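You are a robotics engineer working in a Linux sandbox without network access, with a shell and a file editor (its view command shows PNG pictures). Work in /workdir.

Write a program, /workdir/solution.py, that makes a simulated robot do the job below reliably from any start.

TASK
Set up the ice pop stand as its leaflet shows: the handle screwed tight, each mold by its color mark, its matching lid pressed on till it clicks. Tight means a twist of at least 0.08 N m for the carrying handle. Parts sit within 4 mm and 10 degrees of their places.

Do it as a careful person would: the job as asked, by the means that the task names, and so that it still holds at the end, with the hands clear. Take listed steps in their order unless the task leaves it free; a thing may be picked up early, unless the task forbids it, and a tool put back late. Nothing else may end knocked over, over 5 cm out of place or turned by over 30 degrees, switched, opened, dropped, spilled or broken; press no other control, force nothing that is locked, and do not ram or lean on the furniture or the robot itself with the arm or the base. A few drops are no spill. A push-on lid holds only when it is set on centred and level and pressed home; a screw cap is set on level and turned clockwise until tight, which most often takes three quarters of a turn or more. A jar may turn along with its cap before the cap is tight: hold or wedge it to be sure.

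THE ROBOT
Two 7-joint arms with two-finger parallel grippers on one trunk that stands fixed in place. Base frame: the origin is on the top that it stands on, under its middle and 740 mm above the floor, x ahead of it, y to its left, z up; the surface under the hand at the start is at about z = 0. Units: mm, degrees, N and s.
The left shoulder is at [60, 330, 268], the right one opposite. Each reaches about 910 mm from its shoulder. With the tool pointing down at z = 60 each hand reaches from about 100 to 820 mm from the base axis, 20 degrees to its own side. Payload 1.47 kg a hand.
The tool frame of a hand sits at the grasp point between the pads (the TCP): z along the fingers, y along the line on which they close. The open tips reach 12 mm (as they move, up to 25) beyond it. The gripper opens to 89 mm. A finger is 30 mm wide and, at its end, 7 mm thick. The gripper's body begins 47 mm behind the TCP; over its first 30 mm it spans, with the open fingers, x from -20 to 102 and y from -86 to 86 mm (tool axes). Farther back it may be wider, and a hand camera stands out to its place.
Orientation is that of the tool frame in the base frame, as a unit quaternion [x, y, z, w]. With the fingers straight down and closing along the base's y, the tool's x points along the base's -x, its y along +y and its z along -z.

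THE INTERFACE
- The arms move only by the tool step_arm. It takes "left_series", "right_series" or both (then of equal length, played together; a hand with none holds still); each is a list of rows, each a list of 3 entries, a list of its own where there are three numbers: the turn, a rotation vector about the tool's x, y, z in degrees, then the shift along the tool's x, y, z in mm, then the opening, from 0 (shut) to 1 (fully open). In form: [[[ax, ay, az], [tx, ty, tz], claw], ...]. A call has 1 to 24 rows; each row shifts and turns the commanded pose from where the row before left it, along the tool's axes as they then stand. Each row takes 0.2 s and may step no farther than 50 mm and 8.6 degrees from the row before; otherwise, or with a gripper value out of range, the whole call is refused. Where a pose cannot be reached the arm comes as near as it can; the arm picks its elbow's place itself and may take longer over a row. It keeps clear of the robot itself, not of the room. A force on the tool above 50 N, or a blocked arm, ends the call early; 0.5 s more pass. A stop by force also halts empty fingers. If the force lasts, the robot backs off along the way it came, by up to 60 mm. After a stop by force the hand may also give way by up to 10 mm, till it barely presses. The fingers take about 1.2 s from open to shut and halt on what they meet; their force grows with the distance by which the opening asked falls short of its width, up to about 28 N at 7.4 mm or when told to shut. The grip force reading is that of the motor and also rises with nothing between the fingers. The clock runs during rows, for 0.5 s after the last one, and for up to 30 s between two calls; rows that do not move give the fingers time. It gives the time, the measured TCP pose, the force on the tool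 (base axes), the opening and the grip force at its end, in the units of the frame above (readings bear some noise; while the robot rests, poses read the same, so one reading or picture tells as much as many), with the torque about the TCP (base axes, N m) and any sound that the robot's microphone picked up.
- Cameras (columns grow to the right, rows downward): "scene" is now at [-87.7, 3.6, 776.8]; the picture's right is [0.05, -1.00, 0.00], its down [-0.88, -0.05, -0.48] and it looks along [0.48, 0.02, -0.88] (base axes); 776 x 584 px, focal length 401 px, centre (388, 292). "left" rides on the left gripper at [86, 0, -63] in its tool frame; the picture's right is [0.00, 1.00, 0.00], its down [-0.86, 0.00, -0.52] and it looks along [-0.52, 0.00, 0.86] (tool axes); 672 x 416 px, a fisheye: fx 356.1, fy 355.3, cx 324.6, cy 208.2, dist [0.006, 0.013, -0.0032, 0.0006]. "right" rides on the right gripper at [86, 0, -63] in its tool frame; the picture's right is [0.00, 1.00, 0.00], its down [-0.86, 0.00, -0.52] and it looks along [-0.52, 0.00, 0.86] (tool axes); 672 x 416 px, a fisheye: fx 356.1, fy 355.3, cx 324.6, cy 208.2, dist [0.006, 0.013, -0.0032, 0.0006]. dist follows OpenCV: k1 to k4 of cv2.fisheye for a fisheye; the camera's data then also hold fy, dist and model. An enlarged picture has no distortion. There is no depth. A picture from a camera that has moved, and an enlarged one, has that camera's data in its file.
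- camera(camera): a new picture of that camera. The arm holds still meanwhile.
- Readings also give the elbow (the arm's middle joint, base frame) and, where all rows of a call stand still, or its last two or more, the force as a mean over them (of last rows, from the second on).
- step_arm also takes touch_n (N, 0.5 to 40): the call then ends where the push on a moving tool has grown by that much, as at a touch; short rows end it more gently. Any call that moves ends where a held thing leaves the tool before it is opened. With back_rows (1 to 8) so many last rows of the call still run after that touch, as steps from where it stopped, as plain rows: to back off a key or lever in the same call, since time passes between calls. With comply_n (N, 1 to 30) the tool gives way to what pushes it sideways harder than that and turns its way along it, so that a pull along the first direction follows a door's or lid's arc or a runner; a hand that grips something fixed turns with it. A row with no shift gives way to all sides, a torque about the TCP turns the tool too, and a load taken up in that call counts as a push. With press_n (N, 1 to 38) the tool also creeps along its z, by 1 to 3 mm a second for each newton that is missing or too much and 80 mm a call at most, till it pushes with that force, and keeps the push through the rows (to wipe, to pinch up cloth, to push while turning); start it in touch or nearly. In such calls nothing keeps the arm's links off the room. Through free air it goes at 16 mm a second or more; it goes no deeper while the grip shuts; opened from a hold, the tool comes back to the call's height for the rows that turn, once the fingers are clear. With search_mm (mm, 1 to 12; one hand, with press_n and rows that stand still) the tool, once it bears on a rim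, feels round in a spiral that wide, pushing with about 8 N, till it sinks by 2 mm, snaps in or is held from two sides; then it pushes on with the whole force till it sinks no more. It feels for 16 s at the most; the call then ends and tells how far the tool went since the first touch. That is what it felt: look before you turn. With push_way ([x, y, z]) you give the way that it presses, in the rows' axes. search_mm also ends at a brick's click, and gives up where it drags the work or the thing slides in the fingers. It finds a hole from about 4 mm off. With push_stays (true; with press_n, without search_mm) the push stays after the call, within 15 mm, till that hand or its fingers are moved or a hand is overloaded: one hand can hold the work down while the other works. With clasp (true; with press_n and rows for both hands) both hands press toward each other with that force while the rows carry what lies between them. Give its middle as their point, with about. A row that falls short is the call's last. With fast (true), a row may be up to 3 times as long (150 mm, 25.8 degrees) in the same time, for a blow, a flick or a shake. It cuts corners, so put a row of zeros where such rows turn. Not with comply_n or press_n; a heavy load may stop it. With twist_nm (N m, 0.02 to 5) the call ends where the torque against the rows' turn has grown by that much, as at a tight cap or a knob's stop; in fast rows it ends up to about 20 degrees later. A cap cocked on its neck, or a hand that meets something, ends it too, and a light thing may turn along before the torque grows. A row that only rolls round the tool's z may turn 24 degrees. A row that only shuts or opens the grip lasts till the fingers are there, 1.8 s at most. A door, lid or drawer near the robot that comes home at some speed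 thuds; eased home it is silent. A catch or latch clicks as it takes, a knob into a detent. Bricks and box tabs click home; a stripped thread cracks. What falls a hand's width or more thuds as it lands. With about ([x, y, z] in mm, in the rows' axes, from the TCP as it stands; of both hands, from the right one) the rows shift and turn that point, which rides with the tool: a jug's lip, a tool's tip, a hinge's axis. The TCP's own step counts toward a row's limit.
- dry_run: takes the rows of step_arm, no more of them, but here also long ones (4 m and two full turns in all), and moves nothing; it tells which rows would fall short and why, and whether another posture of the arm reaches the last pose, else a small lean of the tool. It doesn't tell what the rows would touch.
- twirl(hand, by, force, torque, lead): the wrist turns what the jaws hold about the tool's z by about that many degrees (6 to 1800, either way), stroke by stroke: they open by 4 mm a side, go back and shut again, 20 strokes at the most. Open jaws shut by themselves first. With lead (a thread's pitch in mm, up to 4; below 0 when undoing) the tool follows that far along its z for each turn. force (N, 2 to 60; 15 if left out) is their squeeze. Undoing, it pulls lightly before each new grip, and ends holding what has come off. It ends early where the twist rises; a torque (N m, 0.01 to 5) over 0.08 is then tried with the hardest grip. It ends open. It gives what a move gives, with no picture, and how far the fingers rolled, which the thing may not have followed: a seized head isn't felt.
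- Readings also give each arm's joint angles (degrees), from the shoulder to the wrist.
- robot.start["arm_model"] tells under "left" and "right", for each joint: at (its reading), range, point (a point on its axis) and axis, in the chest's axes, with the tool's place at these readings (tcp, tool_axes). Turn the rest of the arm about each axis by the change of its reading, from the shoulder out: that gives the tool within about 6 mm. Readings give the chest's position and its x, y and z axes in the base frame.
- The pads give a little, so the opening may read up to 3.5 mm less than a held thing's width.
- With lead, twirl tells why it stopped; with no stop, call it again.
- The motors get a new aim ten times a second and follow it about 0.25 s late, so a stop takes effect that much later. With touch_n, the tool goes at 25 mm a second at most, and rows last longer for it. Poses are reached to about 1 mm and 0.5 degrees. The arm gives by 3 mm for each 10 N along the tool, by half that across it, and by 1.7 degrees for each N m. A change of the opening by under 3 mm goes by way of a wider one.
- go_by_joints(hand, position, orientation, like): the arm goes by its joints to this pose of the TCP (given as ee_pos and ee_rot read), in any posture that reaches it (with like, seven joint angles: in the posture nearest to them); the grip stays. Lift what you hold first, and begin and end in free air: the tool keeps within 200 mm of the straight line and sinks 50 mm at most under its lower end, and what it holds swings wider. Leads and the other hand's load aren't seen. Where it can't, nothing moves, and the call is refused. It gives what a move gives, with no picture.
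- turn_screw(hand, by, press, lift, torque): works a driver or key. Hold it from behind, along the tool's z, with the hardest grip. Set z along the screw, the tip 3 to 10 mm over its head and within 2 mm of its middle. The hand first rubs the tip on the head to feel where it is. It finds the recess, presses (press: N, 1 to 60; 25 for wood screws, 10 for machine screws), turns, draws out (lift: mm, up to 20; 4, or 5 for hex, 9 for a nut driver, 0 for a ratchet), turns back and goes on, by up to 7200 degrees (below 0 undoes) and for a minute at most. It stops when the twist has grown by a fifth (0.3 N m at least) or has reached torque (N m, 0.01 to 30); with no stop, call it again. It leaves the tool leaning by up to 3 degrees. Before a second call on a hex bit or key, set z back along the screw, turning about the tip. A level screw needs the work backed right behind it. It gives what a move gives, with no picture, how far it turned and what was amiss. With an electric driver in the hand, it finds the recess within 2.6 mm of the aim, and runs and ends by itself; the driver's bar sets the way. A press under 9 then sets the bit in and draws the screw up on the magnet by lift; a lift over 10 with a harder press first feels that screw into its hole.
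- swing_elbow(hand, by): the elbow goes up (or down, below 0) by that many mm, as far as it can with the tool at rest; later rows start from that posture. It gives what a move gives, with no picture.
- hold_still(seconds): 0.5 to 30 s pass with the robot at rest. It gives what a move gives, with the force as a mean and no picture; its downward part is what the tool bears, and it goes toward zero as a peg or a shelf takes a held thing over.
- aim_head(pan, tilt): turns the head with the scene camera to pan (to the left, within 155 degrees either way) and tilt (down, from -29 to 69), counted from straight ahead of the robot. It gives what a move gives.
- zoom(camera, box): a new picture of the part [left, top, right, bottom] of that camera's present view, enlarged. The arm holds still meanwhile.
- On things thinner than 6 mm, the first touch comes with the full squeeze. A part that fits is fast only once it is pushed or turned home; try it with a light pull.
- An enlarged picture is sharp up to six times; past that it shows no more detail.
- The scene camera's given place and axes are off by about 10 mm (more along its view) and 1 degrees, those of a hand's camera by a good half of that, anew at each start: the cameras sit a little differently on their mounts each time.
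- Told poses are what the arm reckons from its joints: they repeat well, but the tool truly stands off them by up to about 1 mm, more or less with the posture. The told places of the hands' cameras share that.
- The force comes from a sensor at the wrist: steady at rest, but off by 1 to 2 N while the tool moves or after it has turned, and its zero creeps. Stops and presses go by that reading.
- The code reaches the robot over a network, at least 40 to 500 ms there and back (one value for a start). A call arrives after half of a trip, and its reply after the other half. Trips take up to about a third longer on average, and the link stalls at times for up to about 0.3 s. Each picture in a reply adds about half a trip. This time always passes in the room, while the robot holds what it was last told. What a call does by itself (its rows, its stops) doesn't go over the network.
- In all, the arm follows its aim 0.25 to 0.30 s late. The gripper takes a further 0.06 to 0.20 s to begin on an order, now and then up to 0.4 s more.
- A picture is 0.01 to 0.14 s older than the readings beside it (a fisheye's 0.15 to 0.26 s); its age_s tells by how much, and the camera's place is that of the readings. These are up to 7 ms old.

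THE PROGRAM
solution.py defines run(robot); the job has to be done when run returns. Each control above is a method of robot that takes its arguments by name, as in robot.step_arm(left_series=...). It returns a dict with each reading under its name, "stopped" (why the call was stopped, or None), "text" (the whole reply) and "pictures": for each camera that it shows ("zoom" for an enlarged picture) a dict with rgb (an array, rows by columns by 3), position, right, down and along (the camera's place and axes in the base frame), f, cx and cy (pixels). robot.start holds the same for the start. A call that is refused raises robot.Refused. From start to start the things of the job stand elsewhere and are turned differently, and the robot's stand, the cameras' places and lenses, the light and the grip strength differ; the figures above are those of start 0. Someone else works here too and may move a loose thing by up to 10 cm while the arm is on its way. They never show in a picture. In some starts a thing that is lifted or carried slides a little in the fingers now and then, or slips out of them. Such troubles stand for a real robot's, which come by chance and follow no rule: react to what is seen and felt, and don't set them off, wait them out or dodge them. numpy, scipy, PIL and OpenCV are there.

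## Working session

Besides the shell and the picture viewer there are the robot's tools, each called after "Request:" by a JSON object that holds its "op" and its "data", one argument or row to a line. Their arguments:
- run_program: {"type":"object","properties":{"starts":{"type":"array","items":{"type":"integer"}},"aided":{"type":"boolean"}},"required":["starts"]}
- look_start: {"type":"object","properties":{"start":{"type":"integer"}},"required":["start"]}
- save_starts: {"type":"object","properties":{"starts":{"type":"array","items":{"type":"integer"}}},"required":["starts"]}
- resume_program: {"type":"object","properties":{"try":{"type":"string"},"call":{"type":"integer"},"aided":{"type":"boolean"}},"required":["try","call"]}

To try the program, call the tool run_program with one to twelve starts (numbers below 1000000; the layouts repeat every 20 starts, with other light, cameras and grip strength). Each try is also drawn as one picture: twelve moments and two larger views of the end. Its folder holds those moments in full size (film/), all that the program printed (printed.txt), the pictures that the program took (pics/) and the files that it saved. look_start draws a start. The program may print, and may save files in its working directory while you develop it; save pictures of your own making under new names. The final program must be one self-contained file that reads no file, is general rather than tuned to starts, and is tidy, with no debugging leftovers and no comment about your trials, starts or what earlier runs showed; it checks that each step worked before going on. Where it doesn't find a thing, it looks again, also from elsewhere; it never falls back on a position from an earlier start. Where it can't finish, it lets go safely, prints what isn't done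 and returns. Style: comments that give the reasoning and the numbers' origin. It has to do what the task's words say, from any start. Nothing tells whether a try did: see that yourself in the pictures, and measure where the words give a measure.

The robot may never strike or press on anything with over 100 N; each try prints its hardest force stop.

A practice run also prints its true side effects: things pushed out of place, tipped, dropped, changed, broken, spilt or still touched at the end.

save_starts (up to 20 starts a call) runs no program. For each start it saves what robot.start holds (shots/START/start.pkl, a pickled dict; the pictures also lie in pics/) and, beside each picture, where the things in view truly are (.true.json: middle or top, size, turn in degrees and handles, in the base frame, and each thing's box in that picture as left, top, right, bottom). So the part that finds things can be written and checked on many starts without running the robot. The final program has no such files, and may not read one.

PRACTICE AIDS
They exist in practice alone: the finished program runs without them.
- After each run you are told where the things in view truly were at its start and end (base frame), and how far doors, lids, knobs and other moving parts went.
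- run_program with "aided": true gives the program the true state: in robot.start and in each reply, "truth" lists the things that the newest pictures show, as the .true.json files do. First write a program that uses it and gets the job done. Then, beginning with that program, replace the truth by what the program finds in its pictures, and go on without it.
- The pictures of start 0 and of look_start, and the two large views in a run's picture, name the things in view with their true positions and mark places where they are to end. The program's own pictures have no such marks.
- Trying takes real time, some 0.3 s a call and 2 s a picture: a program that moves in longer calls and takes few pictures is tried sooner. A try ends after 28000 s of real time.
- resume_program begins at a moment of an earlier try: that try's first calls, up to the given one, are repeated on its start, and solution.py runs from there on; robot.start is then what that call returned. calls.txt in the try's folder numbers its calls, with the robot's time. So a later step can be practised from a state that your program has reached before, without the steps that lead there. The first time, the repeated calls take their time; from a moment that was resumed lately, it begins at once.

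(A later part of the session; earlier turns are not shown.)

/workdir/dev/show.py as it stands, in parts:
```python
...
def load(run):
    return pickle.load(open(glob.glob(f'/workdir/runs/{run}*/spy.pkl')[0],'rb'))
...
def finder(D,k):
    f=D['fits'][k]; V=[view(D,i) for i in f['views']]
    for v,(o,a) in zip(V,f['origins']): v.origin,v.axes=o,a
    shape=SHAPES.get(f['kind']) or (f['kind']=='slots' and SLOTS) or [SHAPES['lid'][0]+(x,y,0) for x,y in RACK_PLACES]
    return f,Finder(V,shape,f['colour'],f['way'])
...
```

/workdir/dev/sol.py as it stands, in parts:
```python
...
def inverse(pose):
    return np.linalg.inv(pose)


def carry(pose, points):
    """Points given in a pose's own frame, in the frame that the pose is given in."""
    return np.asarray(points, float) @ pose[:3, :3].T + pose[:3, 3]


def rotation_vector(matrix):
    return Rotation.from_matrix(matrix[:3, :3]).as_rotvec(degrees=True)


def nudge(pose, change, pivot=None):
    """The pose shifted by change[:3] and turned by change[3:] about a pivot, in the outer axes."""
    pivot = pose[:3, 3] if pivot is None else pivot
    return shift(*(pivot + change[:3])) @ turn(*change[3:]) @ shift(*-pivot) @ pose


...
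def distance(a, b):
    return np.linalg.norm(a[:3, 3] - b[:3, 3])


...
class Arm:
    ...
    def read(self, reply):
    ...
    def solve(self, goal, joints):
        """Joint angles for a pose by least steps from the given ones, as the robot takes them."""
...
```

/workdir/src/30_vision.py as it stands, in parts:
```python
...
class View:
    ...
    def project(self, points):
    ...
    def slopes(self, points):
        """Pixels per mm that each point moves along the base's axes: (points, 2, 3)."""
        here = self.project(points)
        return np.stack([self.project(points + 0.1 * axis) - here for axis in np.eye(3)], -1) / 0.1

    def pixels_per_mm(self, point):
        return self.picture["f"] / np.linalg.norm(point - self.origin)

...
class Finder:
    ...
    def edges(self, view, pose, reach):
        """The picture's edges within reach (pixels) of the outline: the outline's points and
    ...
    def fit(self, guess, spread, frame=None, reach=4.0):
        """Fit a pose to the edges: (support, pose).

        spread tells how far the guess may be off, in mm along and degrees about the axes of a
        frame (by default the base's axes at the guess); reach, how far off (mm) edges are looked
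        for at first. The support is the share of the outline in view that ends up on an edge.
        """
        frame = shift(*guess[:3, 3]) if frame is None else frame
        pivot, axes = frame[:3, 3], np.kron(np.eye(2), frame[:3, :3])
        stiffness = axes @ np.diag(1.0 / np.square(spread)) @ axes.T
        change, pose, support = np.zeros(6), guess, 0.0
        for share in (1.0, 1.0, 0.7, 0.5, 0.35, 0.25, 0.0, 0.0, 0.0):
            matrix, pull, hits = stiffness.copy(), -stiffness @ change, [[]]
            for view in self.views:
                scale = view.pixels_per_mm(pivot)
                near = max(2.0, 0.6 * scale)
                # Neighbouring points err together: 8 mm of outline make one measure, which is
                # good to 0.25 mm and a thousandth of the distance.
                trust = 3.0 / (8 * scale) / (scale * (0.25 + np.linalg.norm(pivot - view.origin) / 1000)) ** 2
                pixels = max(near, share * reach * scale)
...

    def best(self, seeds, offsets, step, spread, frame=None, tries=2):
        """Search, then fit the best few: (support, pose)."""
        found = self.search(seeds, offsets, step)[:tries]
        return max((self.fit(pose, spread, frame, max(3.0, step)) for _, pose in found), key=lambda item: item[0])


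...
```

```bash
cd /workdir && cat src/70_plan.py src/80_job.py
```

```text
# ---------------------------------------------------------------------------
# Choosing grasps
# ---------------------------------------------------------------------------

# Heights along a part: where the pads' middle goes when it is taken by its top end, to be fitted,
# or from the side, which leaves that end free for the other hand.
END_HOLD = {"mold": -6.0, "lid": 29.0, "handle": 137.0}
END_WIDTH = {"mold": 46.0, "lid": 22.0, "handle": 32.0}
SIDE_HOLD = {"mold": -55.0, "lid": -30.0, "handle": 70.0}
SIDE_WIDTH = {"mold": (42.0, 22.0), "lid": (11.0, 3.0), "handle": (12.0, 12.0)}     # along y, along x
# The way into the seat as (outward from the handle, up). It begins above the fitted parts, and a
# lid's plate, which would graze the knob, keeps outward till it is below it.
WAY_IN = {"mold": ((4, 100), (4, 60), (0, SLOT_DEPTH + 10), (0, 3)),
          "lid": ((7, 117), (7, STICK_LENGTH + 8), (7, 28), (0, 14), (0, 0)),
          "handle": ((0, 70), (0, STUD_HEIGHT + 8), (0, 0))}
AIR = 14.0      # the fingers come this much wider than a part
LOOSE = 7.0     # and let go this much wider: fitted molds are only 20 mm apart
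BEST_FIT = 9.0  # the merit of a fitting with 6 mm of room all round and a good view


class Grasp:
    """The tool's pose in a part's frame, the width between the pads, and how little it is liked."""

    def __init__(self, tool, width, cost, at_end):
        self.tool, self.hold = tool, inverse(tool)
        self.width, self.cost, self.at_end = width, cost, at_end


def end_grasps(kind):
    """From the top end. A leaning hand keeps its body off the handle, 32 mm from the slots."""
    choices = {"handle": itertools.product(range(0, 360, 45), (0,), (0,)),
               "mold": itertools.product((0, 180), (15, 20, -15, -22), (0, 5)),
               "lid": itertools.product((0, 180), (12, 20, -15, -22), (0,))}[kind]
    return [Grasp(shift(z=END_HOLD[kind] + higher) @ pointing_down(yaw, lean) @ shift(z=-PAD_MIDDLE),
                  END_WIDTH[kind], 0.1 * abs(lean) + 0.2 * higher, True) for yaw, lean, higher in choices]


def side_grasps(part):
    """From the upper side of a part that lies; leaning or rolled, they can get by a neighbour."""
    grasps = []
    for side in range(0, 360, 90):
        face = shift(z=SIDE_HOLD[part.kind]) @ turn(z=side) @ turn(y=90)
        if angle_between((part.pose @ face)[:3, 2], (0, 0, 1)) > 50:
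            continue
        width = SIDE_WIDTH[part.kind][side // 90 % 2]
        # The tips reach 8 mm past the axis, or as far as the ground lets them.
        height = (part.pose @ face)[2, 3] - lowest(part.pose @ part.solid)
        for yaw, lean, roll in itertools.product((0, 180), (0, 15, -15, 30, -30), (0, 8, -8, 14, -14)):
            dip = 16 * np.sin(np.radians(abs(lean))) + (width + AIR + 14) / 2 * np.sin(np.radians(abs(roll)))
            back = shift(z=min(8.0, height - 2.5 - dip) - fingertip(width))
            # With the camera on the side of the top end, it sees the other hand come.
            cost = 0.1 * abs(lean) + 0.25 * abs(roll) + (yaw == 180)
            grasps.append(Grasp(face @ turn(x=roll) @ pointing_down(yaw, lean) @ back, width, cost, False))
    return grasps


class Planner(Survey):
    """Picks, among many grasps and poses, those with room round them that the arms can reach."""

    def base_of(self, part):
        """What a part is fitted to."""
        return self.molds[part.colour] if part.kind == "lid" else self.stand

    def seat(self, part):
        """The part's pose when it is fitted, but for half turns."""
        if part.kind == "lid":
            return self.molds[part.colour].pose
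        if part.kind == "handle":
            return self.stand.pose
        row, column = self.seats[part.colour]
        return self.stand.pose @ shift(row * SLOT_ROW, column * SEAT_PITCH, MOLD_LENGTH - SLOT_DEPTH)

    def outward(self, part):
        return self.stand.pose[:3, 0] * self.seats.get(part.colour, (0,))[0]

    def way_in(self, part, hold, yaw):
        """The tool's poses on the way into the seat."""
        last = self.seat(part) @ turn(z=yaw) @ inverse(hold)
        return [shift(*(out * self.outward(part) + (0, 0, up))) @ last for out, up in WAY_IN[part.kind]]

    def plan_fit(self, arm, part, hold):
        """The best turn of a held part in its seat: (merit, yaw), or None."""
        if angle_between(hold[:3, 2], (0, 0, -1)) > 40:
            return None
        options, width = [], END_WIDTH[part.kind]
        for yaw in (range(0, 360, 45) if part.kind == "handle" else (0, 180)):
            way = self.way_in(part, hold, yaw)
            poses = [way[0]] + stepped(way[0], way[1:], 10)
            room = self.hand_room(poses, width + LOOSE, [part, self.base_of(part), self.stand], hold @ part.solid, STAND_TOP)
            # From the outer side the camera sees the seat past the handle and the other row.
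            facing = way[-1][:3, 0] @ (self.stand.pose[:3, 0] if part.kind == "handle" else self.outward(part))
            options.append((min(room, 6) + 3 * (abs(facing) if part.kind == "handle" else facing), room, yaw, way))
        for merit, room, yaw, way in sorted(options, key=lambda option: -option[0]):
            if room > 1.5 and self.reach(arm, way):
                return merit, yaw
        return None

    def plan_pick(self, part):
        """The hand and grasp to take a part with: by its top end if that leads to the seat."""
        options, floor = [], lowest(part.pose @ part.solid) + 0.5
        for grasp in end_grasps(part.kind) + side_grasps(part):
            tool = part.pose @ grasp.tool
            if angle_between(tool[:3, 2], (0, 0, -1)) < 50:
                poses = [shift(z=up) @ tool for up in range(90, -1, -15)]
                room = min(self.hand_room(poses, opening, [part], floor=floor)
                           for opening in (grasp.width + AIR, grasp.width))
                if room > 1.0:
                    options += [(min(room, 9) - grasp.cost + 20 * grasp.at_end + 0.02 * arm.sign * tool[1, 3],
                                 arm, grasp, poses) for arm in self.arms]
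        best, takeovers = None, {}
        for merit, arm, grasp, poses in sorted(options, key=lambda option: -option[0]):
            if best and best[0] >= merit + BEST_FIT:
                break
            if grasp.at_end:
                fitting = self.plan_fit(arm, part, grasp.hold)
            else:
                if arm not in takeovers:
                    fittings = [self.plan_fit(self.other(arm), part, end.hold) for end in end_grasps(part.kind)]
                    takeovers[arm] = max(filter(None, fittings), default=None)
                fitting = takeovers[arm]
            if fitting and (not best or merit + fitting[0] > best[0]) and self.reach(arm, poses):
                best = merit + fitting[0], arm, grasp
        if not best:
            raise Trouble(f"there is no room to take the {part.name}")
        return best[1:]

    def plan_handover(self, giver):
        """Where a part changes hands: the giver's pose, and the taker's grasp."""
        part, taker = giver.load, self.other(giver)
        given, options = inverse(giver.hold), []
        for grasp in end_grasps(part.kind):
            coming = [grasp.tool @ shift(z=-back) @ hand_boxes(grasp.width + AIR) for back in (0, 25, 50)]
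            going = [given @ shift(z=-back) @ hand_boxes(giver.width + AIR) for back in (0, 25, 50)]
            room = gap(coming, going)
            fitting = room > 3 and self.plan_fit(taker, part, grasp.hold)
            if fitting:
                options.append((fitting[0] + min(room, 10) / 2 - grasp.cost, grasp))
        places = sorted(itertools.product((200, 250, 300), (210, 130), (0, 25, -25), (0, 15, -15)),
                        key=lambda p: p[0] / 50 - p[1] / 100 + abs(p[2]) / 30 + abs(p[3]) / 15)
        for _, grasp in sorted(options, key=lambda option: -option[0]):
            # The hands come from above like the arms of a V, each from its own side.
            up, across = -given[:3, 2] - grasp.tool[:3, 2], (grasp.tool[:3, 2] - given[:3, 2]) * giver.sign
            frame = shift(*part.middle(np.eye(4)))
            frame[:3, :3] = np.transpose([v / np.linalg.norm(v) for v in (np.cross(across, up), across, up)])
            for height, side, yaw, tip in places:
                pose = shift(320, side * giver.sign, height) @ turn(z=yaw) @ turn(x=tip) @ inverse(frame)
                gives = [pose @ given @ shift(z=-back) for back in (0, 60)]
                takes = [pose @ grasp.tool @ shift(z=-back) for back in (60, 0)]
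                if self.hand_room(gives + takes, 60, [part]) < 20:
                    continue
                giving, taking = self.reach(giver, gives), self.reach(taker, takes)
                if giving and taking and self.arm_room(taker, takes[:1], taking[:1], gives[0], giving[0]) > 10:
                    return gives[0], grasp
        raise Trouble(f"there is no room to pass the {part.name} over")


# ---------------------------------------------------------------------------
# The job
# ---------------------------------------------------------------------------

FLAT = (3, 3, 0.3, 0.1, 0.1, 3)     # spread of a thing that can only slide on what it stands on
STILL = [[0, 0, 0], [0, 0, 0]]


class Job(Planner):

    # -- Taking parts

    def pick(self, part):
        arm, grasp = self.plan_pick(part)
        self.retire(self.other(arm))
        self.grip(arm, grasp.width + AIR)
        self.travel(arm, shift(z=85) @ part.pose @ grasp.tool)
        # Look from above and once more from just over it: someone may have moved it meanwhile.
        views, spread = [], (3, 3, 1, 0.1, 0.1, 0.1 if part.kind == "handle" else 3)
        for next_height in (42, 0):
            views.append(self.look(arm, corners_of(part, 20)))
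            if not self.sight(part, views, spread):
                part.pose = None
                raise Trouble(f"the {part.name} is no longer there")
            goal = shift(z=next_height) @ part.pose @ grasp.tool
            if next_height:
                self.move(arm, goal)
        self.move(arm, shift(z=36) @ goal)
        self.feel(arm, goal)
        if distance(arm.pose, goal) > 5:
            self.move(arm, shift(z=60) @ arm.pose)
            raise Trouble(f"the fingers met something on their way to the {part.name}")
        self.take(arm, part, grasp)
        self.move(arm, shift(z=90) @ arm.pose)
        return arm

    def take(self, arm, part, grasp):
        """Shut the fingers on a part. They centre it; the rest stays as it was."""
        self.grip(arm, 0.0)
        if abs(arm.width - grasp.width) > 4.5:
            width = arm.width
            self.grip(arm, grasp.width + AIR)
            self.move(arm, arm.pose @ shift(z=-50))
            raise Trouble(f"the fingers shut to {width} mm at the {part.name}")
        hold = inverse(arm.pose) @ part.pose
        arm.load, arm.hold = part, shift(y=-(hold @ grasp.tool)[1, 3]) @ hold
        part.pose = arm.pose @ arm.hold

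    def check_hold(self, arm, views):
        if not self.sight_load(arm, views):
            raise Trouble(f"the {arm.load.name} is not seen in the {arm.side} hand")

    def hand_over(self, giver):
        part, taker = giver.load, self.other(giver)
        place, grasp = self.plan_handover(giver)
        self.travel(giver, place)
        self.grip(taker, grasp.width + AIR + 4)
        self.travel(taker, part.pose @ grasp.tool @ shift(z=-60))
        self.check_hold(giver, [self.look(giver), self.look(taker)])
        goal = part.pose @ grasp.tool
        self.move(taker, goal @ shift(z=-32))
        self.feel(taker, goal)
        if distance(taker.pose, goal) > 5:
            self.move(taker, goal @ shift(z=-60))
            raise Trouble(f"the fingers met the {part.name} on their way round it")
        self.take(taker, part, grasp)
        giver.load = None
        self.grip(giver, giver.width + AIR)
        self.move(giver, giver.pose @ shift(z=-60))
        self.check_load(taker)
        self.retire(giver)
        return taker

    # -- Fitting them

    def line_up(self, arm, yaw, stop):
        """Look at the seat and the held part in one picture; gives the way in as it then is."""
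        part = arm.load
        view = self.look(arm)
        if not self.sight(self.stand, [view], FLAT):
            raise Trouble("the stand is not where it was")
        self.check_hold(arm, [view])
        if part.kind == "lid" and not self.sight(self.base_of(part), [view], (1.5, 1.5, 0.3, 0.3, 0.3, 2)):
            raise Trouble(f"the {part.colour} mold is not seen in its slot")
        return self.way_in(part, arm.hold, yaw)[stop:]

    def let_go(self, arm, up=70):
        part, arm.load = arm.load, None
        self.grip(arm, END_WIDTH[part.kind] + LOOSE)
        self.move(arm, shift(z=30) @ arm.pose, shift(*(4 * self.outward(part) + (0, 0, up))) @ arm.pose)

    def seat_mold(self, arm, yaw):
        mold = arm.load
        self.travel(arm, self.way_in(mold, arm.hold, yaw)[0])
        self.move(arm, *self.line_up(arm, yaw, 0)[1:3])
        above, last = self.line_up(arm, yaw, 2)
        self.move(arm, shift(z=-4) @ above)
        self.feel(arm, last, force=8.0)
        if arm.pose[2, 3] - last[2, 3] > 6:
            self.move(arm, shift(z=60) @ arm.pose)
            raise Trouble(f"the {mold.name} stuck on its way into the slot")
        self.let_go(arm)
        mold.pose, mold.fitted = self.seat(mold), True
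        if not self.sight(mold, [self.look(arm)], (2, 2, 2, 1, 1, 2)):
            raise Trouble(f"the {mold.name} is not seen in its slot")

    def press_lid(self, arm, yaw):
        lid = arm.load
        self.travel(arm, self.way_in(lid, arm.hold, yaw)[0])
        self.move(arm, self.line_up(arm, yaw, 0)[1])
        way = self.line_up(arm, yaw, 1)
        self.move(arm, way[0])
        self.feel(arm, way[1])
        self.move(arm, way[2])
        self.feel(arm, shift(z=-5) @ way[3], force=4.0, stride=2.0)
        print("touch at", (arm.pose - way[3])[:3, 3], arm.force)
        down = (arm.pose[:3, :3].T @ (0, 0, -1)).tolist()
        for force in (5, 10, 15, 20, 25, 30):
            reply = self.call("step_arm", **{f"{arm.side}_series": [STILL + [0.0]] * 4}, press_n=force, push_way=down)
            print("press", force, (arm.pose - way[3])[:3, 3], reply.get(f"{arm.side}_mean force"))
            if "click" in reply["text"]:
                break
        self.let_go(arm)
        lid.pose, lid.fitted = self.seat(lid), True
        if not self.sight(lid, [self.look(arm)], (2, 2, 2, 1, 1, 2)):
            raise Trouble(f"the {lid.name} is not seen on its mold")

    def hold_stand(self, helper, worker_poses):
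        """Press on one end of the stand with shut fingers, leaning well away from the handle."""
        options = []
        for end, yaw, lean in itertools.product((1, -1), (0, 25, -25), (50, 42)):
            # The camera is on the upper, inner side; the tips' outer corner touches.
            tool = (self.stand.pose @ shift(0, 80 * end) @ turn(z=90 * end + yaw) @ pointing_down(0, -lean)
                    @ shift(16, 0, -fingertip(0)))
            poses = [shift(z=up) @ tool for up in (70, 40, 10)]
            room = min(self.hand_room(poses, 0, [self.stand, self.handle], floor=0),
                       gap(tool @ hand_boxes(0), np.array(worker_poses)[:, None] @ hand_boxes(48)))
            options.append((min(room, 12) - 0.1 * abs(yaw) + 0.05 * helper.sign * tool[1, 3], room, tool))
        for _, room, tool in sorted(options, key=lambda option: -option[0]):
            if room > 5 and self.reach(helper, [shift(z=70) @ tool, tool]):
                break
        else:
            raise Trouble("there is no room to hold the stand")
        self.grip(helper, 0.0)
        self.travel(helper, shift(z=70) @ tool)
        self.move(helper, shift(z=12) @ tool)
        if not self.feel(helper, shift(z=-6) @ tool, force=3.0, stride=2.0):
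            raise Trouble("the fingers did not meet the stand")
        self.call("step_arm", **{f"{helper.side}_series": [STILL + [0.0]] * 4}, press_n=10, push_stays=True,
                  push_way=(helper.pose[:3, :3].T @ (0, 0, -1)).tolist())

    def screw_handle(self, arm, yaw):
        handle, helper = arm.load, self.other(arm)
        way = self.way_in(handle, arm.hold, yaw)
        self.hold_stand(helper, [way[-1] @ turn(z=roll) for roll in range(0, 360, 15)])
        self.travel(arm, way[0])
        self.move(arm, self.line_up(arm, yaw, 0)[1])
        near = carry(self.stand.pose, grid(1, 1, 1, 1) * (22, 22, 30) + (0, 0, 25))
        for _ in range(3):
            views = [self.look(each, near) for each in (arm, helper)]
            for view in views:
                self.pin_to_stand(view)
            self.check_hold(arm, views)
            way = self.way_in(handle, arm.hold, yaw)
            print("socket off", (handle.pose - self.stand.pose)[:3, 3], "tilt", angle_between(handle.pose[:3, 2], (0, 0, 1)))
            if np.linalg.norm((handle.pose - self.stand.pose)[:2, 3]) < 0.5:
                break
            self.move(arm, way[1])
        down = shift(z=(way[2] - arm.pose)[2, 3]) @ arm.pose
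        for force in (3, 5, 8):
            self.feel(arm, down, force=force, stride=2.0)
            print("touch at", (arm.pose - way[2])[:3, 3], arm.force)
        self.look(helper, near)
        for _ in range(4):
            reply = self.call("twirl", hand=arm.side, by=720, force=15, torque=0.15, lead=1.25)
            if reply["stopped"]:
                break
        self.let_go(arm)
        handle.pose, handle.fitted = self.seat(handle), True
        self.move(helper, shift(z=70) @ helper.pose)
        self.retire(arm)
        self.retire(helper)

    def fit(self, part):
        arm = self.pick(part)
        fitting = self.plan_fit(arm, part, arm.hold)
        if not fitting:
            arm = self.hand_over(arm)
            fitting = self.plan_fit(arm, part, arm.hold)
        {"handle": self.screw_handle, "mold": self.seat_mold, "lid": self.press_lid}[part.kind](arm, fitting[1])


def run(robot):
    job = Job(robot)
    job.survey()
    for part in job.parts[1:]:
        job.fit(part)
```

```bash
cd /workdir && cat dev/spy.py dev/full.py dev/resume.py dev/show.py dev/build.sh; ls runs; ls runs/013*; tail -50 runs/013*/printed.txt | cut -c1-220
```

```text
# ---- dev wrapper -----------------------------------------------------------
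import pickle, time, functools, traceback
np.set_printoptions(precision=1, suppress=True, linewidth=220)
SPY = dict(views=[], truth=None, t=0, calls=0, n=0)
def _truth_update(tr):
    if not tr: return
    old = SPY.setdefault('tr', [])
    SPY['truth'] = tr
def _wrap(cls, name, after=None, before=None):
    f = getattr(cls, name)
    @functools.wraps(f)
    def g(*a, **k):
        if before: before(*a, **k)
        r = f(*a, **k)
        if after: after(r, *a, **k)
        return r
    setattr(cls, name, g)
class SpyRobot:
    def __init__(s, robot):
        s._r = robot; s.start = robot.start; s.Refused = robot.Refused; _truth_update(robot.start.get('truth'))
    def __getattr__(s, name):
        f = getattr(s._r, name)
        def g(**k):
            SPY['calls'] += 1
            r = f(**k); SPY['t'] = r.get('t', SPY['t'])
            if r.get('pictures'): _truth_update(r.get('truth'))
            extra = [l for l in r['text'].split('\n') if not any(l.startswith(p) for p in ('t:', 'left_', 'right_', 'chest', 'head pan', 'left joints', 'right joints', 'stopped'))] if name not in ('camera', 'zoom') else []
            if r['stopped'] or extra:
                h = k.get('hand') or ('left' if 'left_series' in k else 'right')
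                print(f"   [{SPY['calls']} t{SPY['t']:.0f}] {name} {h} {np.array(r[h+'_ee_pos'])} F{np.array(r[h+'_wrist_force'])} w{r[h+'_grip_width']} {(r['stopped'] or '')[:110]} {' | '.join(extra)[:200]}")
            return r
        return g
def _after_take(view, cam, *a, **k):
    view.index = len(SPY['views']); view.cam = cam.name; view.truth = SPY['truth']
    p = {k: v for k, v in view.picture.items() if k != 'rgb'}
    SPY['views'].append(dict(p=p, jpg=cv2.imencode('.jpg', view.picture['rgb'], [1, 97, cv2.IMWRITE_JPEG_SAMPLING_FACTOR, cv2.IMWRITE_JPEG_SAMPLING_FACTOR_444])[1], cam=cam.name, mount=view.mount, white=cam.white, error=cam.error, hands=view.hands, truth=SPY['truth'], call=SPY['calls']))
_wrap(Camera, 'take', _after_take)
def _kind(shape):
    return next((k for k, v in SHAPES.items() if v is shape), 'slots' if shape is SLOTS else 'rack')
def _vs_truth(kind, pose, truth):
    names = dict(stand='pop stand', mold='pop mold', lid='stick lid', handle='carrying handle')
    if not truth or kind not in names: return ''
    c = carry(pose, (0, 0, dict(stand=-12.5, mold=-42.5, lid=-9, handle=71.5)[kind]))
    ts = [t for t in truth if t['name'] == names[kind]]
    if not ts: return ''
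    t = min(ts, key=lambda t: np.linalg.norm(c - t['centre']))
    return f"err{c - t['centre']} tilt {angle_between(pose[:3, 2], (0, 0, 1)):.0f}/{t['tilt']}"
DEPTH = [0]
def _log_fit(name):
    f = getattr(Finder, name)
    def g(self, *a, **k):
        DEPTH[0] += 1; t0 = time.process_time()
        try: r = f(self, *a, **k)
        finally: DEPTH[0] -= 1
        if not DEPTH[0]:
            kind = _kind(self.shape); v = self.views[-1]
            SPY.setdefault('fits', []).append(dict(kind=kind, colour=self.colour, views=[x.index for x in self.views], pose=r[1], support=r[0], way=self.in_the_way, args=a, kw=k, fn=name, origins=[(x.origin, x.axes) for x in self.views]))
            print(f"   fit{len(SPY['fits'])-1} {kind} {self.colour} v{v.index}({v.cam[0]}{len(self.views)}) s{r[0]:.2f} {r[1][:3, 3]} h{heading(r[1]):.0f} {_vs_truth(kind, r[1], v.truth)} {time.process_time()-t0:.1f}s")
        return r
    setattr(Finder, name, g)
_log_fit('fit'); _log_fit('best')
def checkpoint(job):
    SPY.setdefault('ckpt', {})[SPY['calls']] = dict(parts=[(p.pose, p.fitted) for p in job.parts], fixtures=job.fixtures, seats=job.seats,
        cams={k: (c.white, c.error) for k, c in job.cameras.items()}, extra={k: v for k, v in vars(job).items() if k in ('rack',)},
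        arms=[(a.opening, job.parts.index(a.load) if a.load else None, a.hold) for a in job.arms])
def restore(robot, state, call):
    robot.start['pictures'] = {h: robot.camera(camera=h)['pictures'][h] for h in ('left', 'right')}
    job = Job(robot)
    for p, (pose, fitted) in zip(job.parts, state['parts']): p.pose, p.fitted = pose, fitted
    job.fixtures, job.seats = state['fixtures'], state['seats']; vars(job).update(state['extra'])
    for k, (w, e) in state['cams'].items(): job.cameras[k].white, job.cameras[k].error = w, e
    for a, (o, l, h) in zip(job.arms, state['arms']): a.opening, a.load, a.hold = o, job.parts[l] if l is not None else None, h
    SPY['calls'] += call
    return job
def trace(cls, *names):
    for name in names:
        def before(self, *a, _n=name, **k):
            print(f"[{SPY['calls']} t{SPY['t']:.0f}] {_n}", *[getattr(x, 'side', None) or getattr(x, 'name', '') for x in a])
            if _n in ('pick', 'seat_mold', 'press_lid', 'screw_handle', 'hand_over', 'hunt'): checkpoint(self)
        if hasattr(cls, name): _wrap(cls, name, before=before)
_cal = calibrate
def calibrate(*a):
    r = _cal(*a); print('   calibrate', r[0][:3], (r[0][3:]).round(2).tolist(), r[1][:3, 3], f'h{heading(r[1]):.1f} slack {r[2]:.1f}'); return r
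def spied(f):
    def run(robot):
        t0 = time.time()
        try: f(SpyRobot(robot))
        except Exception: traceback.print_exc(file=__import__('sys').stdout)
        finally:
            pickle.dump(dict(views=SPY['views'], fits=SPY.get('fits'), ckpt=SPY.get('ckpt')), open('spy.pkl', 'wb'))
            print(f"END calls {SPY['calls']} views {len(SPY['views'])} t {SPY['t']:.0f} cpu {time.process_time():.0f} real {time.time()-t0:.0f}")
    return run
trace(Job, 'pick', 'hand_over', 'seat_mold', 'press_lid', 'screw_handle', 'hold_stand', 'hunt', 'put_down')
run = spied(run)
# resume.py RUN CALL [body-file]: builds solution.py that restores the checkpoint and runs body (default: go on with the job)
import sys,pickle,glob,base64,os
D=pickle.load(open(glob.glob(f'/workdir/runs/{sys.argv[1]}*/spy.pkl')[0],'rb')); c=int(sys.argv[2])
body=open(sys.argv[3]).read() if len(sys.argv)>3 else "def body(job):\n    job.finish()\n"
open('/workdir/dev/_res.py','w').write(body+f"\nimport base64\n@spied\ndef run(robot):\n    body(restore(robot, pickle.loads(base64.b64decode({base64.b64encode(pickle.dumps(D['ckpt'][c]))!r})), {c}))\n")
os.system('bash /workdir/dev/build.sh dev/spy.py dev/full.py dev/_res.py')
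# show.py RUN f12 f13 v3 ... : overlays of fits / plain views
from t1 import *
import glob
def load(run):
    return pickle.load(open(glob.glob(f'/workdir/runs/{run}*/spy.pkl')[0],'rb'))
def view(D,i):
    d=D['views'][i]; v=View(dict(d['p'],rgb=cv2.imdecode(d['jpg'],1)),d['mount'],d['white'],d['error'],d['hands']); v.truth=d['truth']; v.index=i; v.cam=d['cam']; return v
def finder(D,k):
    f=D['fits'][k]; V=[view(D,i) for i in f['views']]
    for v,(o,a) in zip(V,f['origins']): v.origin,v.axes=o,a
    shape=SHAPES.get(f['kind']) or (f['kind']=='slots' and SLOTS) or [SHAPES['lid'][0]+(x,y,0) for x,y in RACK_PLACES]
    return f,Finder(V,shape,f['colour'],f['way'])
def bgr(v): return (np.clip(v.picture['rgb']/v.picture['rgb'].mean()*.45,0,1)**.8*255).astype(np.uint8)[:,:,::-1].copy()
def overlay(F,v,pose,m=30,size=420):
    uv=v.project(carry(pose,np.concatenate(F.shape))); H,W=v.image.shape[:2]
    a=np.clip(uv.min(0)-m,0,[W-20,H-20]).astype(int); b=np.clip(uv.max(0)+m,a+20,[W,H]).astype(int)
    s=size/max(b-a); im=cv2.resize(bgr(v)[a[1]:b[1],a[0]:b[0]],None,fx=s,fy=s,interpolation=cv2.INTER_CUBIC)
    pts,n,f,c=F.edges(v,pose,max(2,.6*v.pixels_per_mm(pose[:3,3])))
    for u,ok in zip(v.project(pts),c>.3): cv2.circle(im,tuple(np.round(((u-a)*s-.5)*8).astype(int)),7,(0,255,0) if ok else (0,0,255),-1,cv2.LINE_AA,3)
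    return im
if __name__=='__main__':
    D=load(sys.argv[1]); ims=[]; size=420
    for a in sys.argv[2:]:
        if a[0]=='s': size=int(a[1:]); continue
        if a[0]=='v':
            im=bgr(view(D,int(a[1:]))); s=size/max(im.shape); out=[cv2.resize(im,None,fx=s,fy=s,interpolation=cv2.INTER_AREA)]
        else:
            f,F=finder(D,int(a[1:])); out=[overlay(F,v,f['pose'],size=size) for v in (F.views[-2:] if a[0]=='f' else F.views)]
        for im in out: cv2.putText(im,a,(2,14),0,.5,(0,255,255)); ims.append(im)
    sheet(ims,min(len(ims),max(1,1700//size)),'/workdir/pics/a.png')
#!/bin/bash
cd /workdir; cat src/*.py "$@" > solution.py; cat src/*.py > dev/sol.py; python3 -m py_compile solution.py
002_start0
003_start0
004_start0
005_start6
006_start6
007_start6
008_start6
009_start6
010_start6
011_start14
012_start6
013_start6
calls.txt
film
film.png
pics
printed.txt
solution.py
spy.pkl
   fit23 lid green v9(s9) s0.94 [409.6  82.9  79.9] h-0 err[-0.3 -0.1 -0.1] tilt 1/0 0.4s
   fit24 mold yellow v8(r9) s0.88 [348.7 197.7  22.7] h-4 err[ 0.1 -0.2  0.6] tilt 89/89 0.5s
   fit25 mold blue v8(r9) s0.78 [403.9 279.9  22.8] h-4 err[ 0.3 -0.9  0.7] tilt 89/89 0.5s
   fit26 mold pink v8(r9) s0.86 [ 328.1 -255.9   22.1] h0 err[-0.4  0.3  0.1] tilt 89/89 0.6s
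   fit27 mold purple v8(r9) s0.89 [224.1 205.5  22.3] h-4 err[-0.5 -0.2  0.3] tilt 89/89 0.6s
   fit28 mold black v8(r9) s0.51 [ 243.4 -169.8   21.5] h0 err[-0.1  0.4 -0.5] tilt 89/89 0.6s
   fit29 mold green v8(r9) s0.82 [289.1 287.5  22.2] h-4 err[-0.5 -0.3  0.1] tilt 89/89 0.5s
   fit30 handle None v9(s9) s0.80 [ 465.7 -191.9   10.4] h0 err[-0.2  0.1 -0.1] tilt 0/0 0.6s
[30 t56] pick handle
   fit31 handle None v10(r1) s0.91 [ 465.8 -191.9   10.5] h0 err[-0.2  0.1  0. ] tilt 0/0 0.1s
   fit32 handle None v11(r2) s0.93 [ 466.  -192.    10.8] h0 err[-0.  -0.   0.3] tilt 0/0 0.1s
[39 t82] screw_handle right 
[39 t82] hold_stand left 
   [43 t91] step_arm left [303.4  80.8  64.3] F[0.2 0.2 0.3] w0.0 stopped in row 10 (left hand): the force on the tool changed by as much as was asked; the commanded pose now l 
   fit33 stand any v12(r1) s0.89 [302.7  -7.2  37.1] h0 err[-0.3 -0.2 -0.4] tilt 0/0 0.1s
   fit34 handle None v12(r1) s0.91 [302.9  -6.1 106.8] h135 err[-0.2 -0.6  0.3] tilt 0/1 0.0s
   fit35 stand any v13(r1) s0.93 [302.8  -7.2  37.1] h-0 err[-0.2 -0.2 -0.4] tilt 0/0 0.1s
   fit36 handle None v15(l3) s0.98 [301.4  -6.7  56.6] h135 err[-1.3 -0.1 -0.9] tilt 0/0 0.4s
   fit37 stand any v16(r1) s0.94 [303.   -7.4  37.1] h-0 err[ 0.  -0.4 -0.4] tilt 0/0 0.1s
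   fit38 handle None v18(l3) s0.99 [302.5  -8.   56.6] h135 err[-1.3 -0.7 -0.9] tilt 0/0 0.4s
   [57 t107] step_arm right [303.6  -6.9 194.1] F[-0.5 -0.2 -0.6] w31.6 stopped in row 7 (right hand): the force on the tool changed by as much as was asked; the commanded pose now l 
touch at [-0.3  0.2 11.1] [-0.5 -0.2 -0.6]
   [59 t160] twirl right [303.3  -6.7 192.2] F[-0.1  0.   0.1] w47.5  fingers rolled: 720.0 | strokes: 6
twirl [-0.6  0.4  9.2] [-0.1  0.   0.1]
   [61 t202] twirl right [303.1  -6.1 190.7] F[ 0.1 -0.2  0.3] w47.5 the twist at the wrist rose to the torque asked for fingers rolled: 448.0 | strokes: 5
twirl [-0.8  1.   7.7] [ 0.1 -0.2  0.3]
[68 t215] pick yellow mold
   fit39 mold yellow v22(l1) s0.92 [348.  197.5  22.4] h-3 err[-0.6 -0.1  0.4] tilt 89/89 0.1s
   fit40 mold yellow v23(l2) s0.91 [348.1 197.3  22.5] h-3 err[-0.5 -0.2  0.4] tilt 89/89 0.1s
[77 t230] hand_over left
   fit41 mold yellow v25(r2) s0.43 [308.9 185.4 232.3] h65 err[-0.1 -0.5 -0. ] tilt 38/38 0.1s
   fit42 mold yellow v25(r2) s0.37 [309.3 186.4 232.6] h65 err[0.2 0.1 0. ] tilt 38/38 0.3s
Traceback (most recent call last):
  File "solution.py", line 1444, in run
    try: f(SpyRobot(robot))
         ~^^^^^^^^^^^^^^^^^
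  File "solution.py", line 1369, in run
    job.fit(part)
    ~~~~~~~^^^^^^
  File "solution.py", line 1360, in fit
    arm = self.hand_over(arm)
  File "solution.py", line 1385, in g
    r = f(*a, **k)
  File "solution.py", line 1235, in hand_over
    self.check_hold(giver, [self.look(giver), self.look(taker)])
    ~~~~~~~~~~~~~~~^^^^^^^^^^^^^^^^^^^^^^^^^^^^^^^^^^^^^^^^^^^^^
  File "solution.py", line 1227, in check_hold
    raise Trouble(f"the {arm.load.name} is not seen in the {arm.side} hand")
<run_path>.Trouble: the yellow mold is not seen in the left hand
END calls 82 views 26 t 240 cpu 18 real 405
```

```bash
cd /workdir/dev && python3 show.py 013 s800 f41 && cat t1.py
```

```text
import sys,pickle,json,time; sys.path.insert(0,'/workdir/dev')
from sol import *
np.set_printoptions(precision=2, suppress=True, linewidth=200)
def draw(view,shape,pose,im=None,s=2,floor=-np.inf,col=(0,255,0)):
    if im is None:
        im=view.picture['rgb'][:,:,::-1].copy(); im[view.hidden>0]//=2; im[view.hidden>0,0]+=60
        im=cv2.resize(im,None,fx=s,fy=s,interpolation=cv2.INTER_CUBIC)
    _,uv,n=outline(view,shape,pose,3.0,floor)
    for u in uv: cv2.circle(im,tuple(np.round((u*s-0.5)*8).astype(int)),4,col,-1,cv2.LINE_AA,3)
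    return im
def crop(view,shape,pose,im,s=2,m=25):
    uv=view.project(carry(pose,np.concatenate(shape))); a=np.maximum(uv.min(0)-m,0)*s; b=(uv.max(0)+m)*s
    return im[int(a[1]):max(int(b[1]),int(a[1])+5),int(a[0]):max(int(b[0]),int(a[0])+5)]
def sheet(ims,cols,name,h=None):
    ims=[i if i.size else np.zeros((9,9,3),np.uint8) for i in ims]
    if h: ims=[cv2.resize(i,None,fx=h/max(i.shape[:2]),fy=h/max(i.shape[:2]),interpolation=cv2.INTER_AREA) for i in ims]
    H=max(i.shape[0] for i in ims); w=max(i.shape[1] for i in ims)
    rows=-(-len(ims)//cols); out=np.zeros((rows*H,cols*w,3),np.uint8)
    for k,i in enumerate(ims): out[k//cols*H:k//cols*H+i.shape[0],k%cols*w:k%cols*w+i.shape[1]]=i
    cv2.imwrite(name,out)
```

View /workdir/pics/a.png

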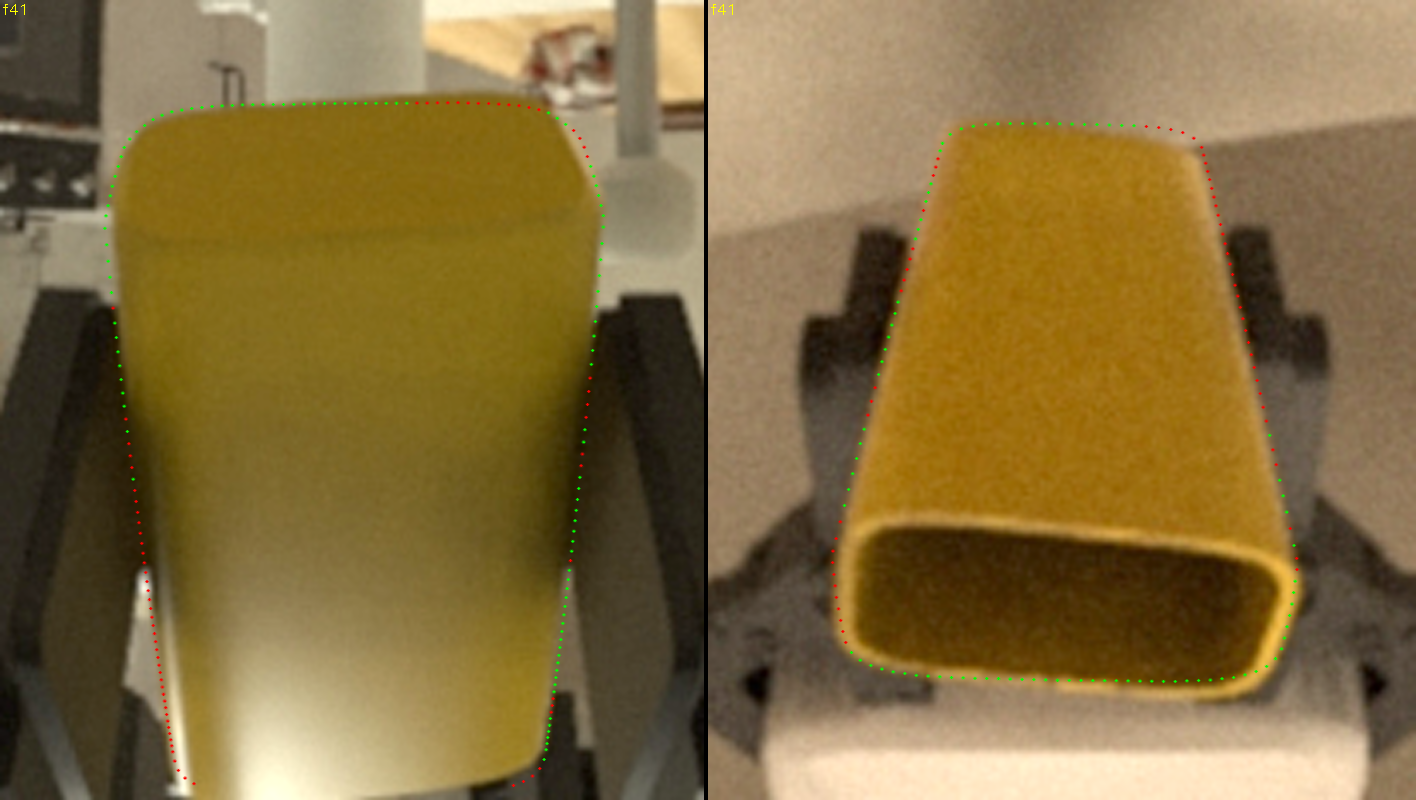

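```bash
cd /workdir && python3 - <<'E'
import re
p='src/30_vision.py'; s=open(p).read()
old=s[s.index("        change, pose, support = np.zeros(6), guess, 0.0\n"):s.index("    def best(self")]
new='''        change, pose = np.zeros(6), guess
        for share in (1.0, 1.0, 0.7, 0.7, 0.5, 0.35, 0.25, 0.0):
            matrix, pull = stiffness.copy(), -stiffness @ change
            for view in self.views:
                scale = view.pixels_per_mm(pivot)
                # Neighbouring points err together: 8 mm of outline make one measure, which is
                # good to 0.25 mm and a thousandth of the distance.
                trust = 3.0 / (8 * scale) / (scale * (0.25 + np.linalg.norm(pivot - view.origin) / 1000)) ** 2
                pixels = max(2.0, 0.8 * scale, share * reach * scale)
                points, normals, found, clear = self.edges(view, pose, pixels)
                if len(points):
                    miss = ((found - view.project(points)) * normals).sum(1)
                    slope = np.einsum("pi,pij->pj", normals, view.slopes(points))
                    slope = np.hstack([slope, np.radians(np.cross(points - pivot - change[:3], slope))])
                    weight = trust * clear / (1 + (miss / (0.4 * pixels)) ** 2)
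                    matrix += slope.T @ (weight[:, None] * slope)
                    pull += slope.T @ (weight * miss)
            change += np.linalg.solve(matrix, pull)
            pose = nudge(guess, change, pivot)
        return self.support(pose), pose

    def support(self, pose):
        """The share of the outline in view that has an edge within 1 mm, or 1.5 pixels."""
        hits = [[]]
        for view in self.views:
            near = max(1.5, view.pixels_per_mm(pose[:3, 3]))
            points, _, found, clear = self.edges(view, pose, near + 0.5)
            hits.append((np.linalg.norm(found - view.project(points), axis=1) < near) & (clear > 0.3))
        hits = np.concatenate(hits)
        return hits.sum() / max(len(hits), 40)

'''
s=s.replace(old,new)
s=s.replace('''looked
        for at first. The support is the share of the outline in view that ends up on an edge.
''','''looked
        for at first.
''')
open(p,'w').write(s)
E
bash dev/build.sh; cd dev; cat > refit.py <<'E'
# refit.py RUN [first last]: redo logged fits with the present code
from show import *
D=load(sys.argv[1]); a,b=(int(sys.argv[2]),int(sys.argv[3])) if len(sys.argv)>2 else (0,999)
names=dict(stand='pop stand', mold='pop mold', lid='stick lid', handle='carrying handle')
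def err(kind,pose,truth):
    ts=[t for t in truth or [] if t['name']==names.get(kind)]
    if not ts: return ''
    c=carry(pose,(0,0,dict(stand=-12.5,mold=-42.5,lid=-9,handle=71.5)[kind])); t=min(ts,key=lambda t:np.linalg.norm(c-t['centre']))
    return (c-t['centre']).round(1)
for k in range(a,min(b+1,len(D['fits']))):
    f,F=finder(D,k); s,p=getattr(F,f['fn'])(*f['args'],**f['kw'])
    print(k,f['kind'],f['colour'],f"{f['support']:.2f}->{s:.2f}",err(f['kind'],f['pose'],F.views[-1].truth),err(f['kind'],p,F.views[-1].truth),'d',(p-f['pose'])[:3,3].round(1),rotation_vector(inverse(f['pose'])@p).round(1))
E
python3 refit.py 013 | cut -c1-150
```

```text
0 stand any 0.96->0.96 [-13.9  22.3  11.6] [-13.8  22.3  11.5] d [ 0.  -0.  -0.1] [ 0.  0. -0.]
1 rack any 0.75->0.75   d [0. 0. 0.] [-0.  0.  0.]
2 lid yellow 0.70->0.70 [-1.8 24.1  0.1] [-1.7 24.1  0.1] d [0. 0. 0.] [ 0.  0. -0.]
3 lid blue 0.68->0.68 [-4.1 21.   0. ] [-4.1 21.   0. ] d [-0. -0. -0.] [0. 0. 0.]
4 lid pink 0.72->0.72 [-4.5 21.8 -0. ] [-4.4 21.8 -0. ] d [0.1 0.  0. ] [-0.   0.   0.2]
5 lid purple 0.72->0.72 [-3.1 22.4  0.1] [-3.1 22.4  0.1] d [-0. -0.  0.] [ 0.  0. -0.]
6 lid black 0.75->0.72 [-5.7 20.7 -0. ] [-5.8 20.7  0. ] d [-0.1 -0.   0. ] [-0.  0. -0.]
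7 lid green 0.78->0.78 [-3.7 24.1  0. ] [-3.7 24.1  0. ] d [ 0. -0.  0.] [-0.   0.  -0.1]
8 stand any 0.66->0.66 [ 2.2 -1.1  5.7] [ 2.2 -1.1  5.7] d [0. 0. 0.] [ 0.  0. -0.]
9 stand any 0.97->0.97 [-1.8 -2.3  5.6] [-1.8 -2.3  5.6] d [-0.  0. -0.] [-0. -0.  0.]
10 stand any 0.81->0.81 [-0.6  1.4  5.9] [-0.6  1.4  5.9] d [-0. -0. -0.] [ 0. -0.  0.]
11 stand any 0.96->0.96 [-2.9  1.   5.2] [-2.9  1.   5.2] d [-0. -0. -0.] [-0.  0. -0.]
12 stand any 0.78->0.78 [ 9.  -1.5  7.5] [ 9.  -1.5  7.5] d [0. 0. 0.] [-0. -0.  0.]
13 stand any 0.95->0.95 [1.8 9.  6.2] [1.8 9.  6.1] d [ 0. -0. -0.] [ 0.  0. -0.]
14 stand any 0.93->0.93 [-6.   1.3 10.1] [-6.   1.3 10.1] d [-0.  0.  0.] [-0.  0.  0.]
15 stand any 0.98->0.98 [-8.6  1.8  6.9] [-8.6  1.8  6.9] d [-0. -0.  0.] [0. 0. 0.]
16 stand any 0.92->0.92 [-14.   22.4  14.5] [-14.   22.4  14.5] d [ 0. -0. -0.] [-0.1 -0.  -0. ]
17 rack any 0.87->0.86   d [0. 0. 0.] [0. 0. 0.]
18 lid yellow 0.91->0.91 [-1.  -0.6  0.5] [-1.1 -0.6  0.5] d [-0. -0.  0.] [0.  0.  0.1]
19 lid blue 0.93->0.92 [-1.6  0.4  0.5] [-1.6  0.4  0.5] d [ 0. -0.  0.] [ 0. -0. -0.]
20 lid pink 0.80->0.82 [-0.4 -0.1  0.1] [-0.5 -0.1  0.2] d [-0.   0.   0.1] [-0.  0. -0.]
21 lid purple 0.87->0.85 [-1.5 -0.   0.7] [-1.4 -0.   0.7] d [ 0.  0. -0.] [-0.  0. -0.]
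22 lid black 0.76->0.76 [-0.5 -0.1 -0.5] [-0.5 -0.1 -0.5] d [-0.  0.  0.] [-0. -0.  0.]
23 lid green 0.94->0.96 [-0.3 -0.1 -0.1] [-0.3 -0.1 -0.1] d [-0. -0.  0.] [ 0. -0.  0.]
24 mold yellow 0.88->0.88 [ 0.1 -0.2  0.6] [ 0.1 -0.2  0.6] d [ 0.  0. -0.] [ 0. -0. -0.]
25 mold blue 0.78->0.77 [ 0.3 -0.9  0.7] [ 0.3 -1.   0.8] d [-0.  -0.1  0. ] [ 0. -0.  0.]
26 mold pink 0.86->0.86 [-0.4  0.3  0.1] [-0.5  0.3  0.1] d [-0.  0.  0.] [ 0. -0. -0.]
27 mold purple 0.89->0.89 [-0.5 -0.2  0.3] [-0.5 -0.2  0.2] d [ 0.  0. -0.] [0. 0. 0.]
28 mold black 0.51->0.52 [-0.1  0.4 -0.5] [-0.1  0.5 -0.5] d [0. 0. 0.] [-0.  0. -0.]
29 mold green 0.82->0.82 [-0.5 -0.3  0.1] [-0.5 -0.4  0.2] d [-0. -0.  0.] [ 0. -0. -0.]
30 handle None 0.80->0.80 [-0.2  0.1 -0.1] [-0.2  0.2 -0. ] d [-0.   0.   0.1] [-0.  0. -0.]
31 handle None 0.91->0.92 [-0.2  0.1  0. ] [-0.2  0.1 -0.1] d [-0.  -0.  -0.1] [-0.  0.  0.]
32 handle None 0.93->0.96 [-0.  -0.   0.3] [-0.1 -0.   0.3] d [-0. -0.  0.] [-0.  0.  0.]
33 stand any 0.89->0.90 [-0.3 -0.2 -0.4] [-0.3 -0.2 -0.4] d [ 0. -0. -0.] [-0.  0.  0.]
34 handle None 0.91->0.92 [-0.2 -0.6  0.3] [-0.3 -0.6  0.3] d [-0.  0. -0.] [-0. -0.  0.]
35 stand any 0.93->0.93 [-0.2 -0.2 -0.4] [-0.2 -0.2 -0.4] d [0. 0. 0.] [-0. -0. -0.]
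36 handle None 0.98->0.98 [-1.3 -0.1 -0.9] [-1.3 -0.1 -0.9] d [ 0.  0. -0.] [-0.  0. -0.]
37 stand any 0.94->0.94 [ 0.  -0.4 -0.4] [ 0.  -0.4 -0.4] d [ 0.  0. -0.] [-0. -0.  0.]
38 handle None 0.99->0.99 [-1.3 -0.7 -0.9] [-1.3 -0.7 -0.9] d [ 0.  0. -0.] [-0.  0.  0.]
39 mold yellow 0.92->0.93 [-0.6 -0.1  0.4] [-0.6 -0.1  0.3] d [-0. -0. -0.] [0. 0. 0.]
40 mold yellow 0.91->0.93 [-0.5 -0.2  0.4] [-0.5 -0.2  0.4] d [-0. -0. -0.] [ 0.  0. -0.]
41 mold yellow 0.43->0.52 [-0.1 -0.5 -0. ] [-0.1 -0.7 -0.1] d [ 0.1 -0.3 -0.2] [ 0.3 -0.2 -0.2]
42 mold yellow 0.37->0.50 [0.2 0.1 0. ] [ 0.1 -0.1 -0.1] d [-0.1 -0.5 -0.3] [ 0.3 -0.5 -0.2]
```

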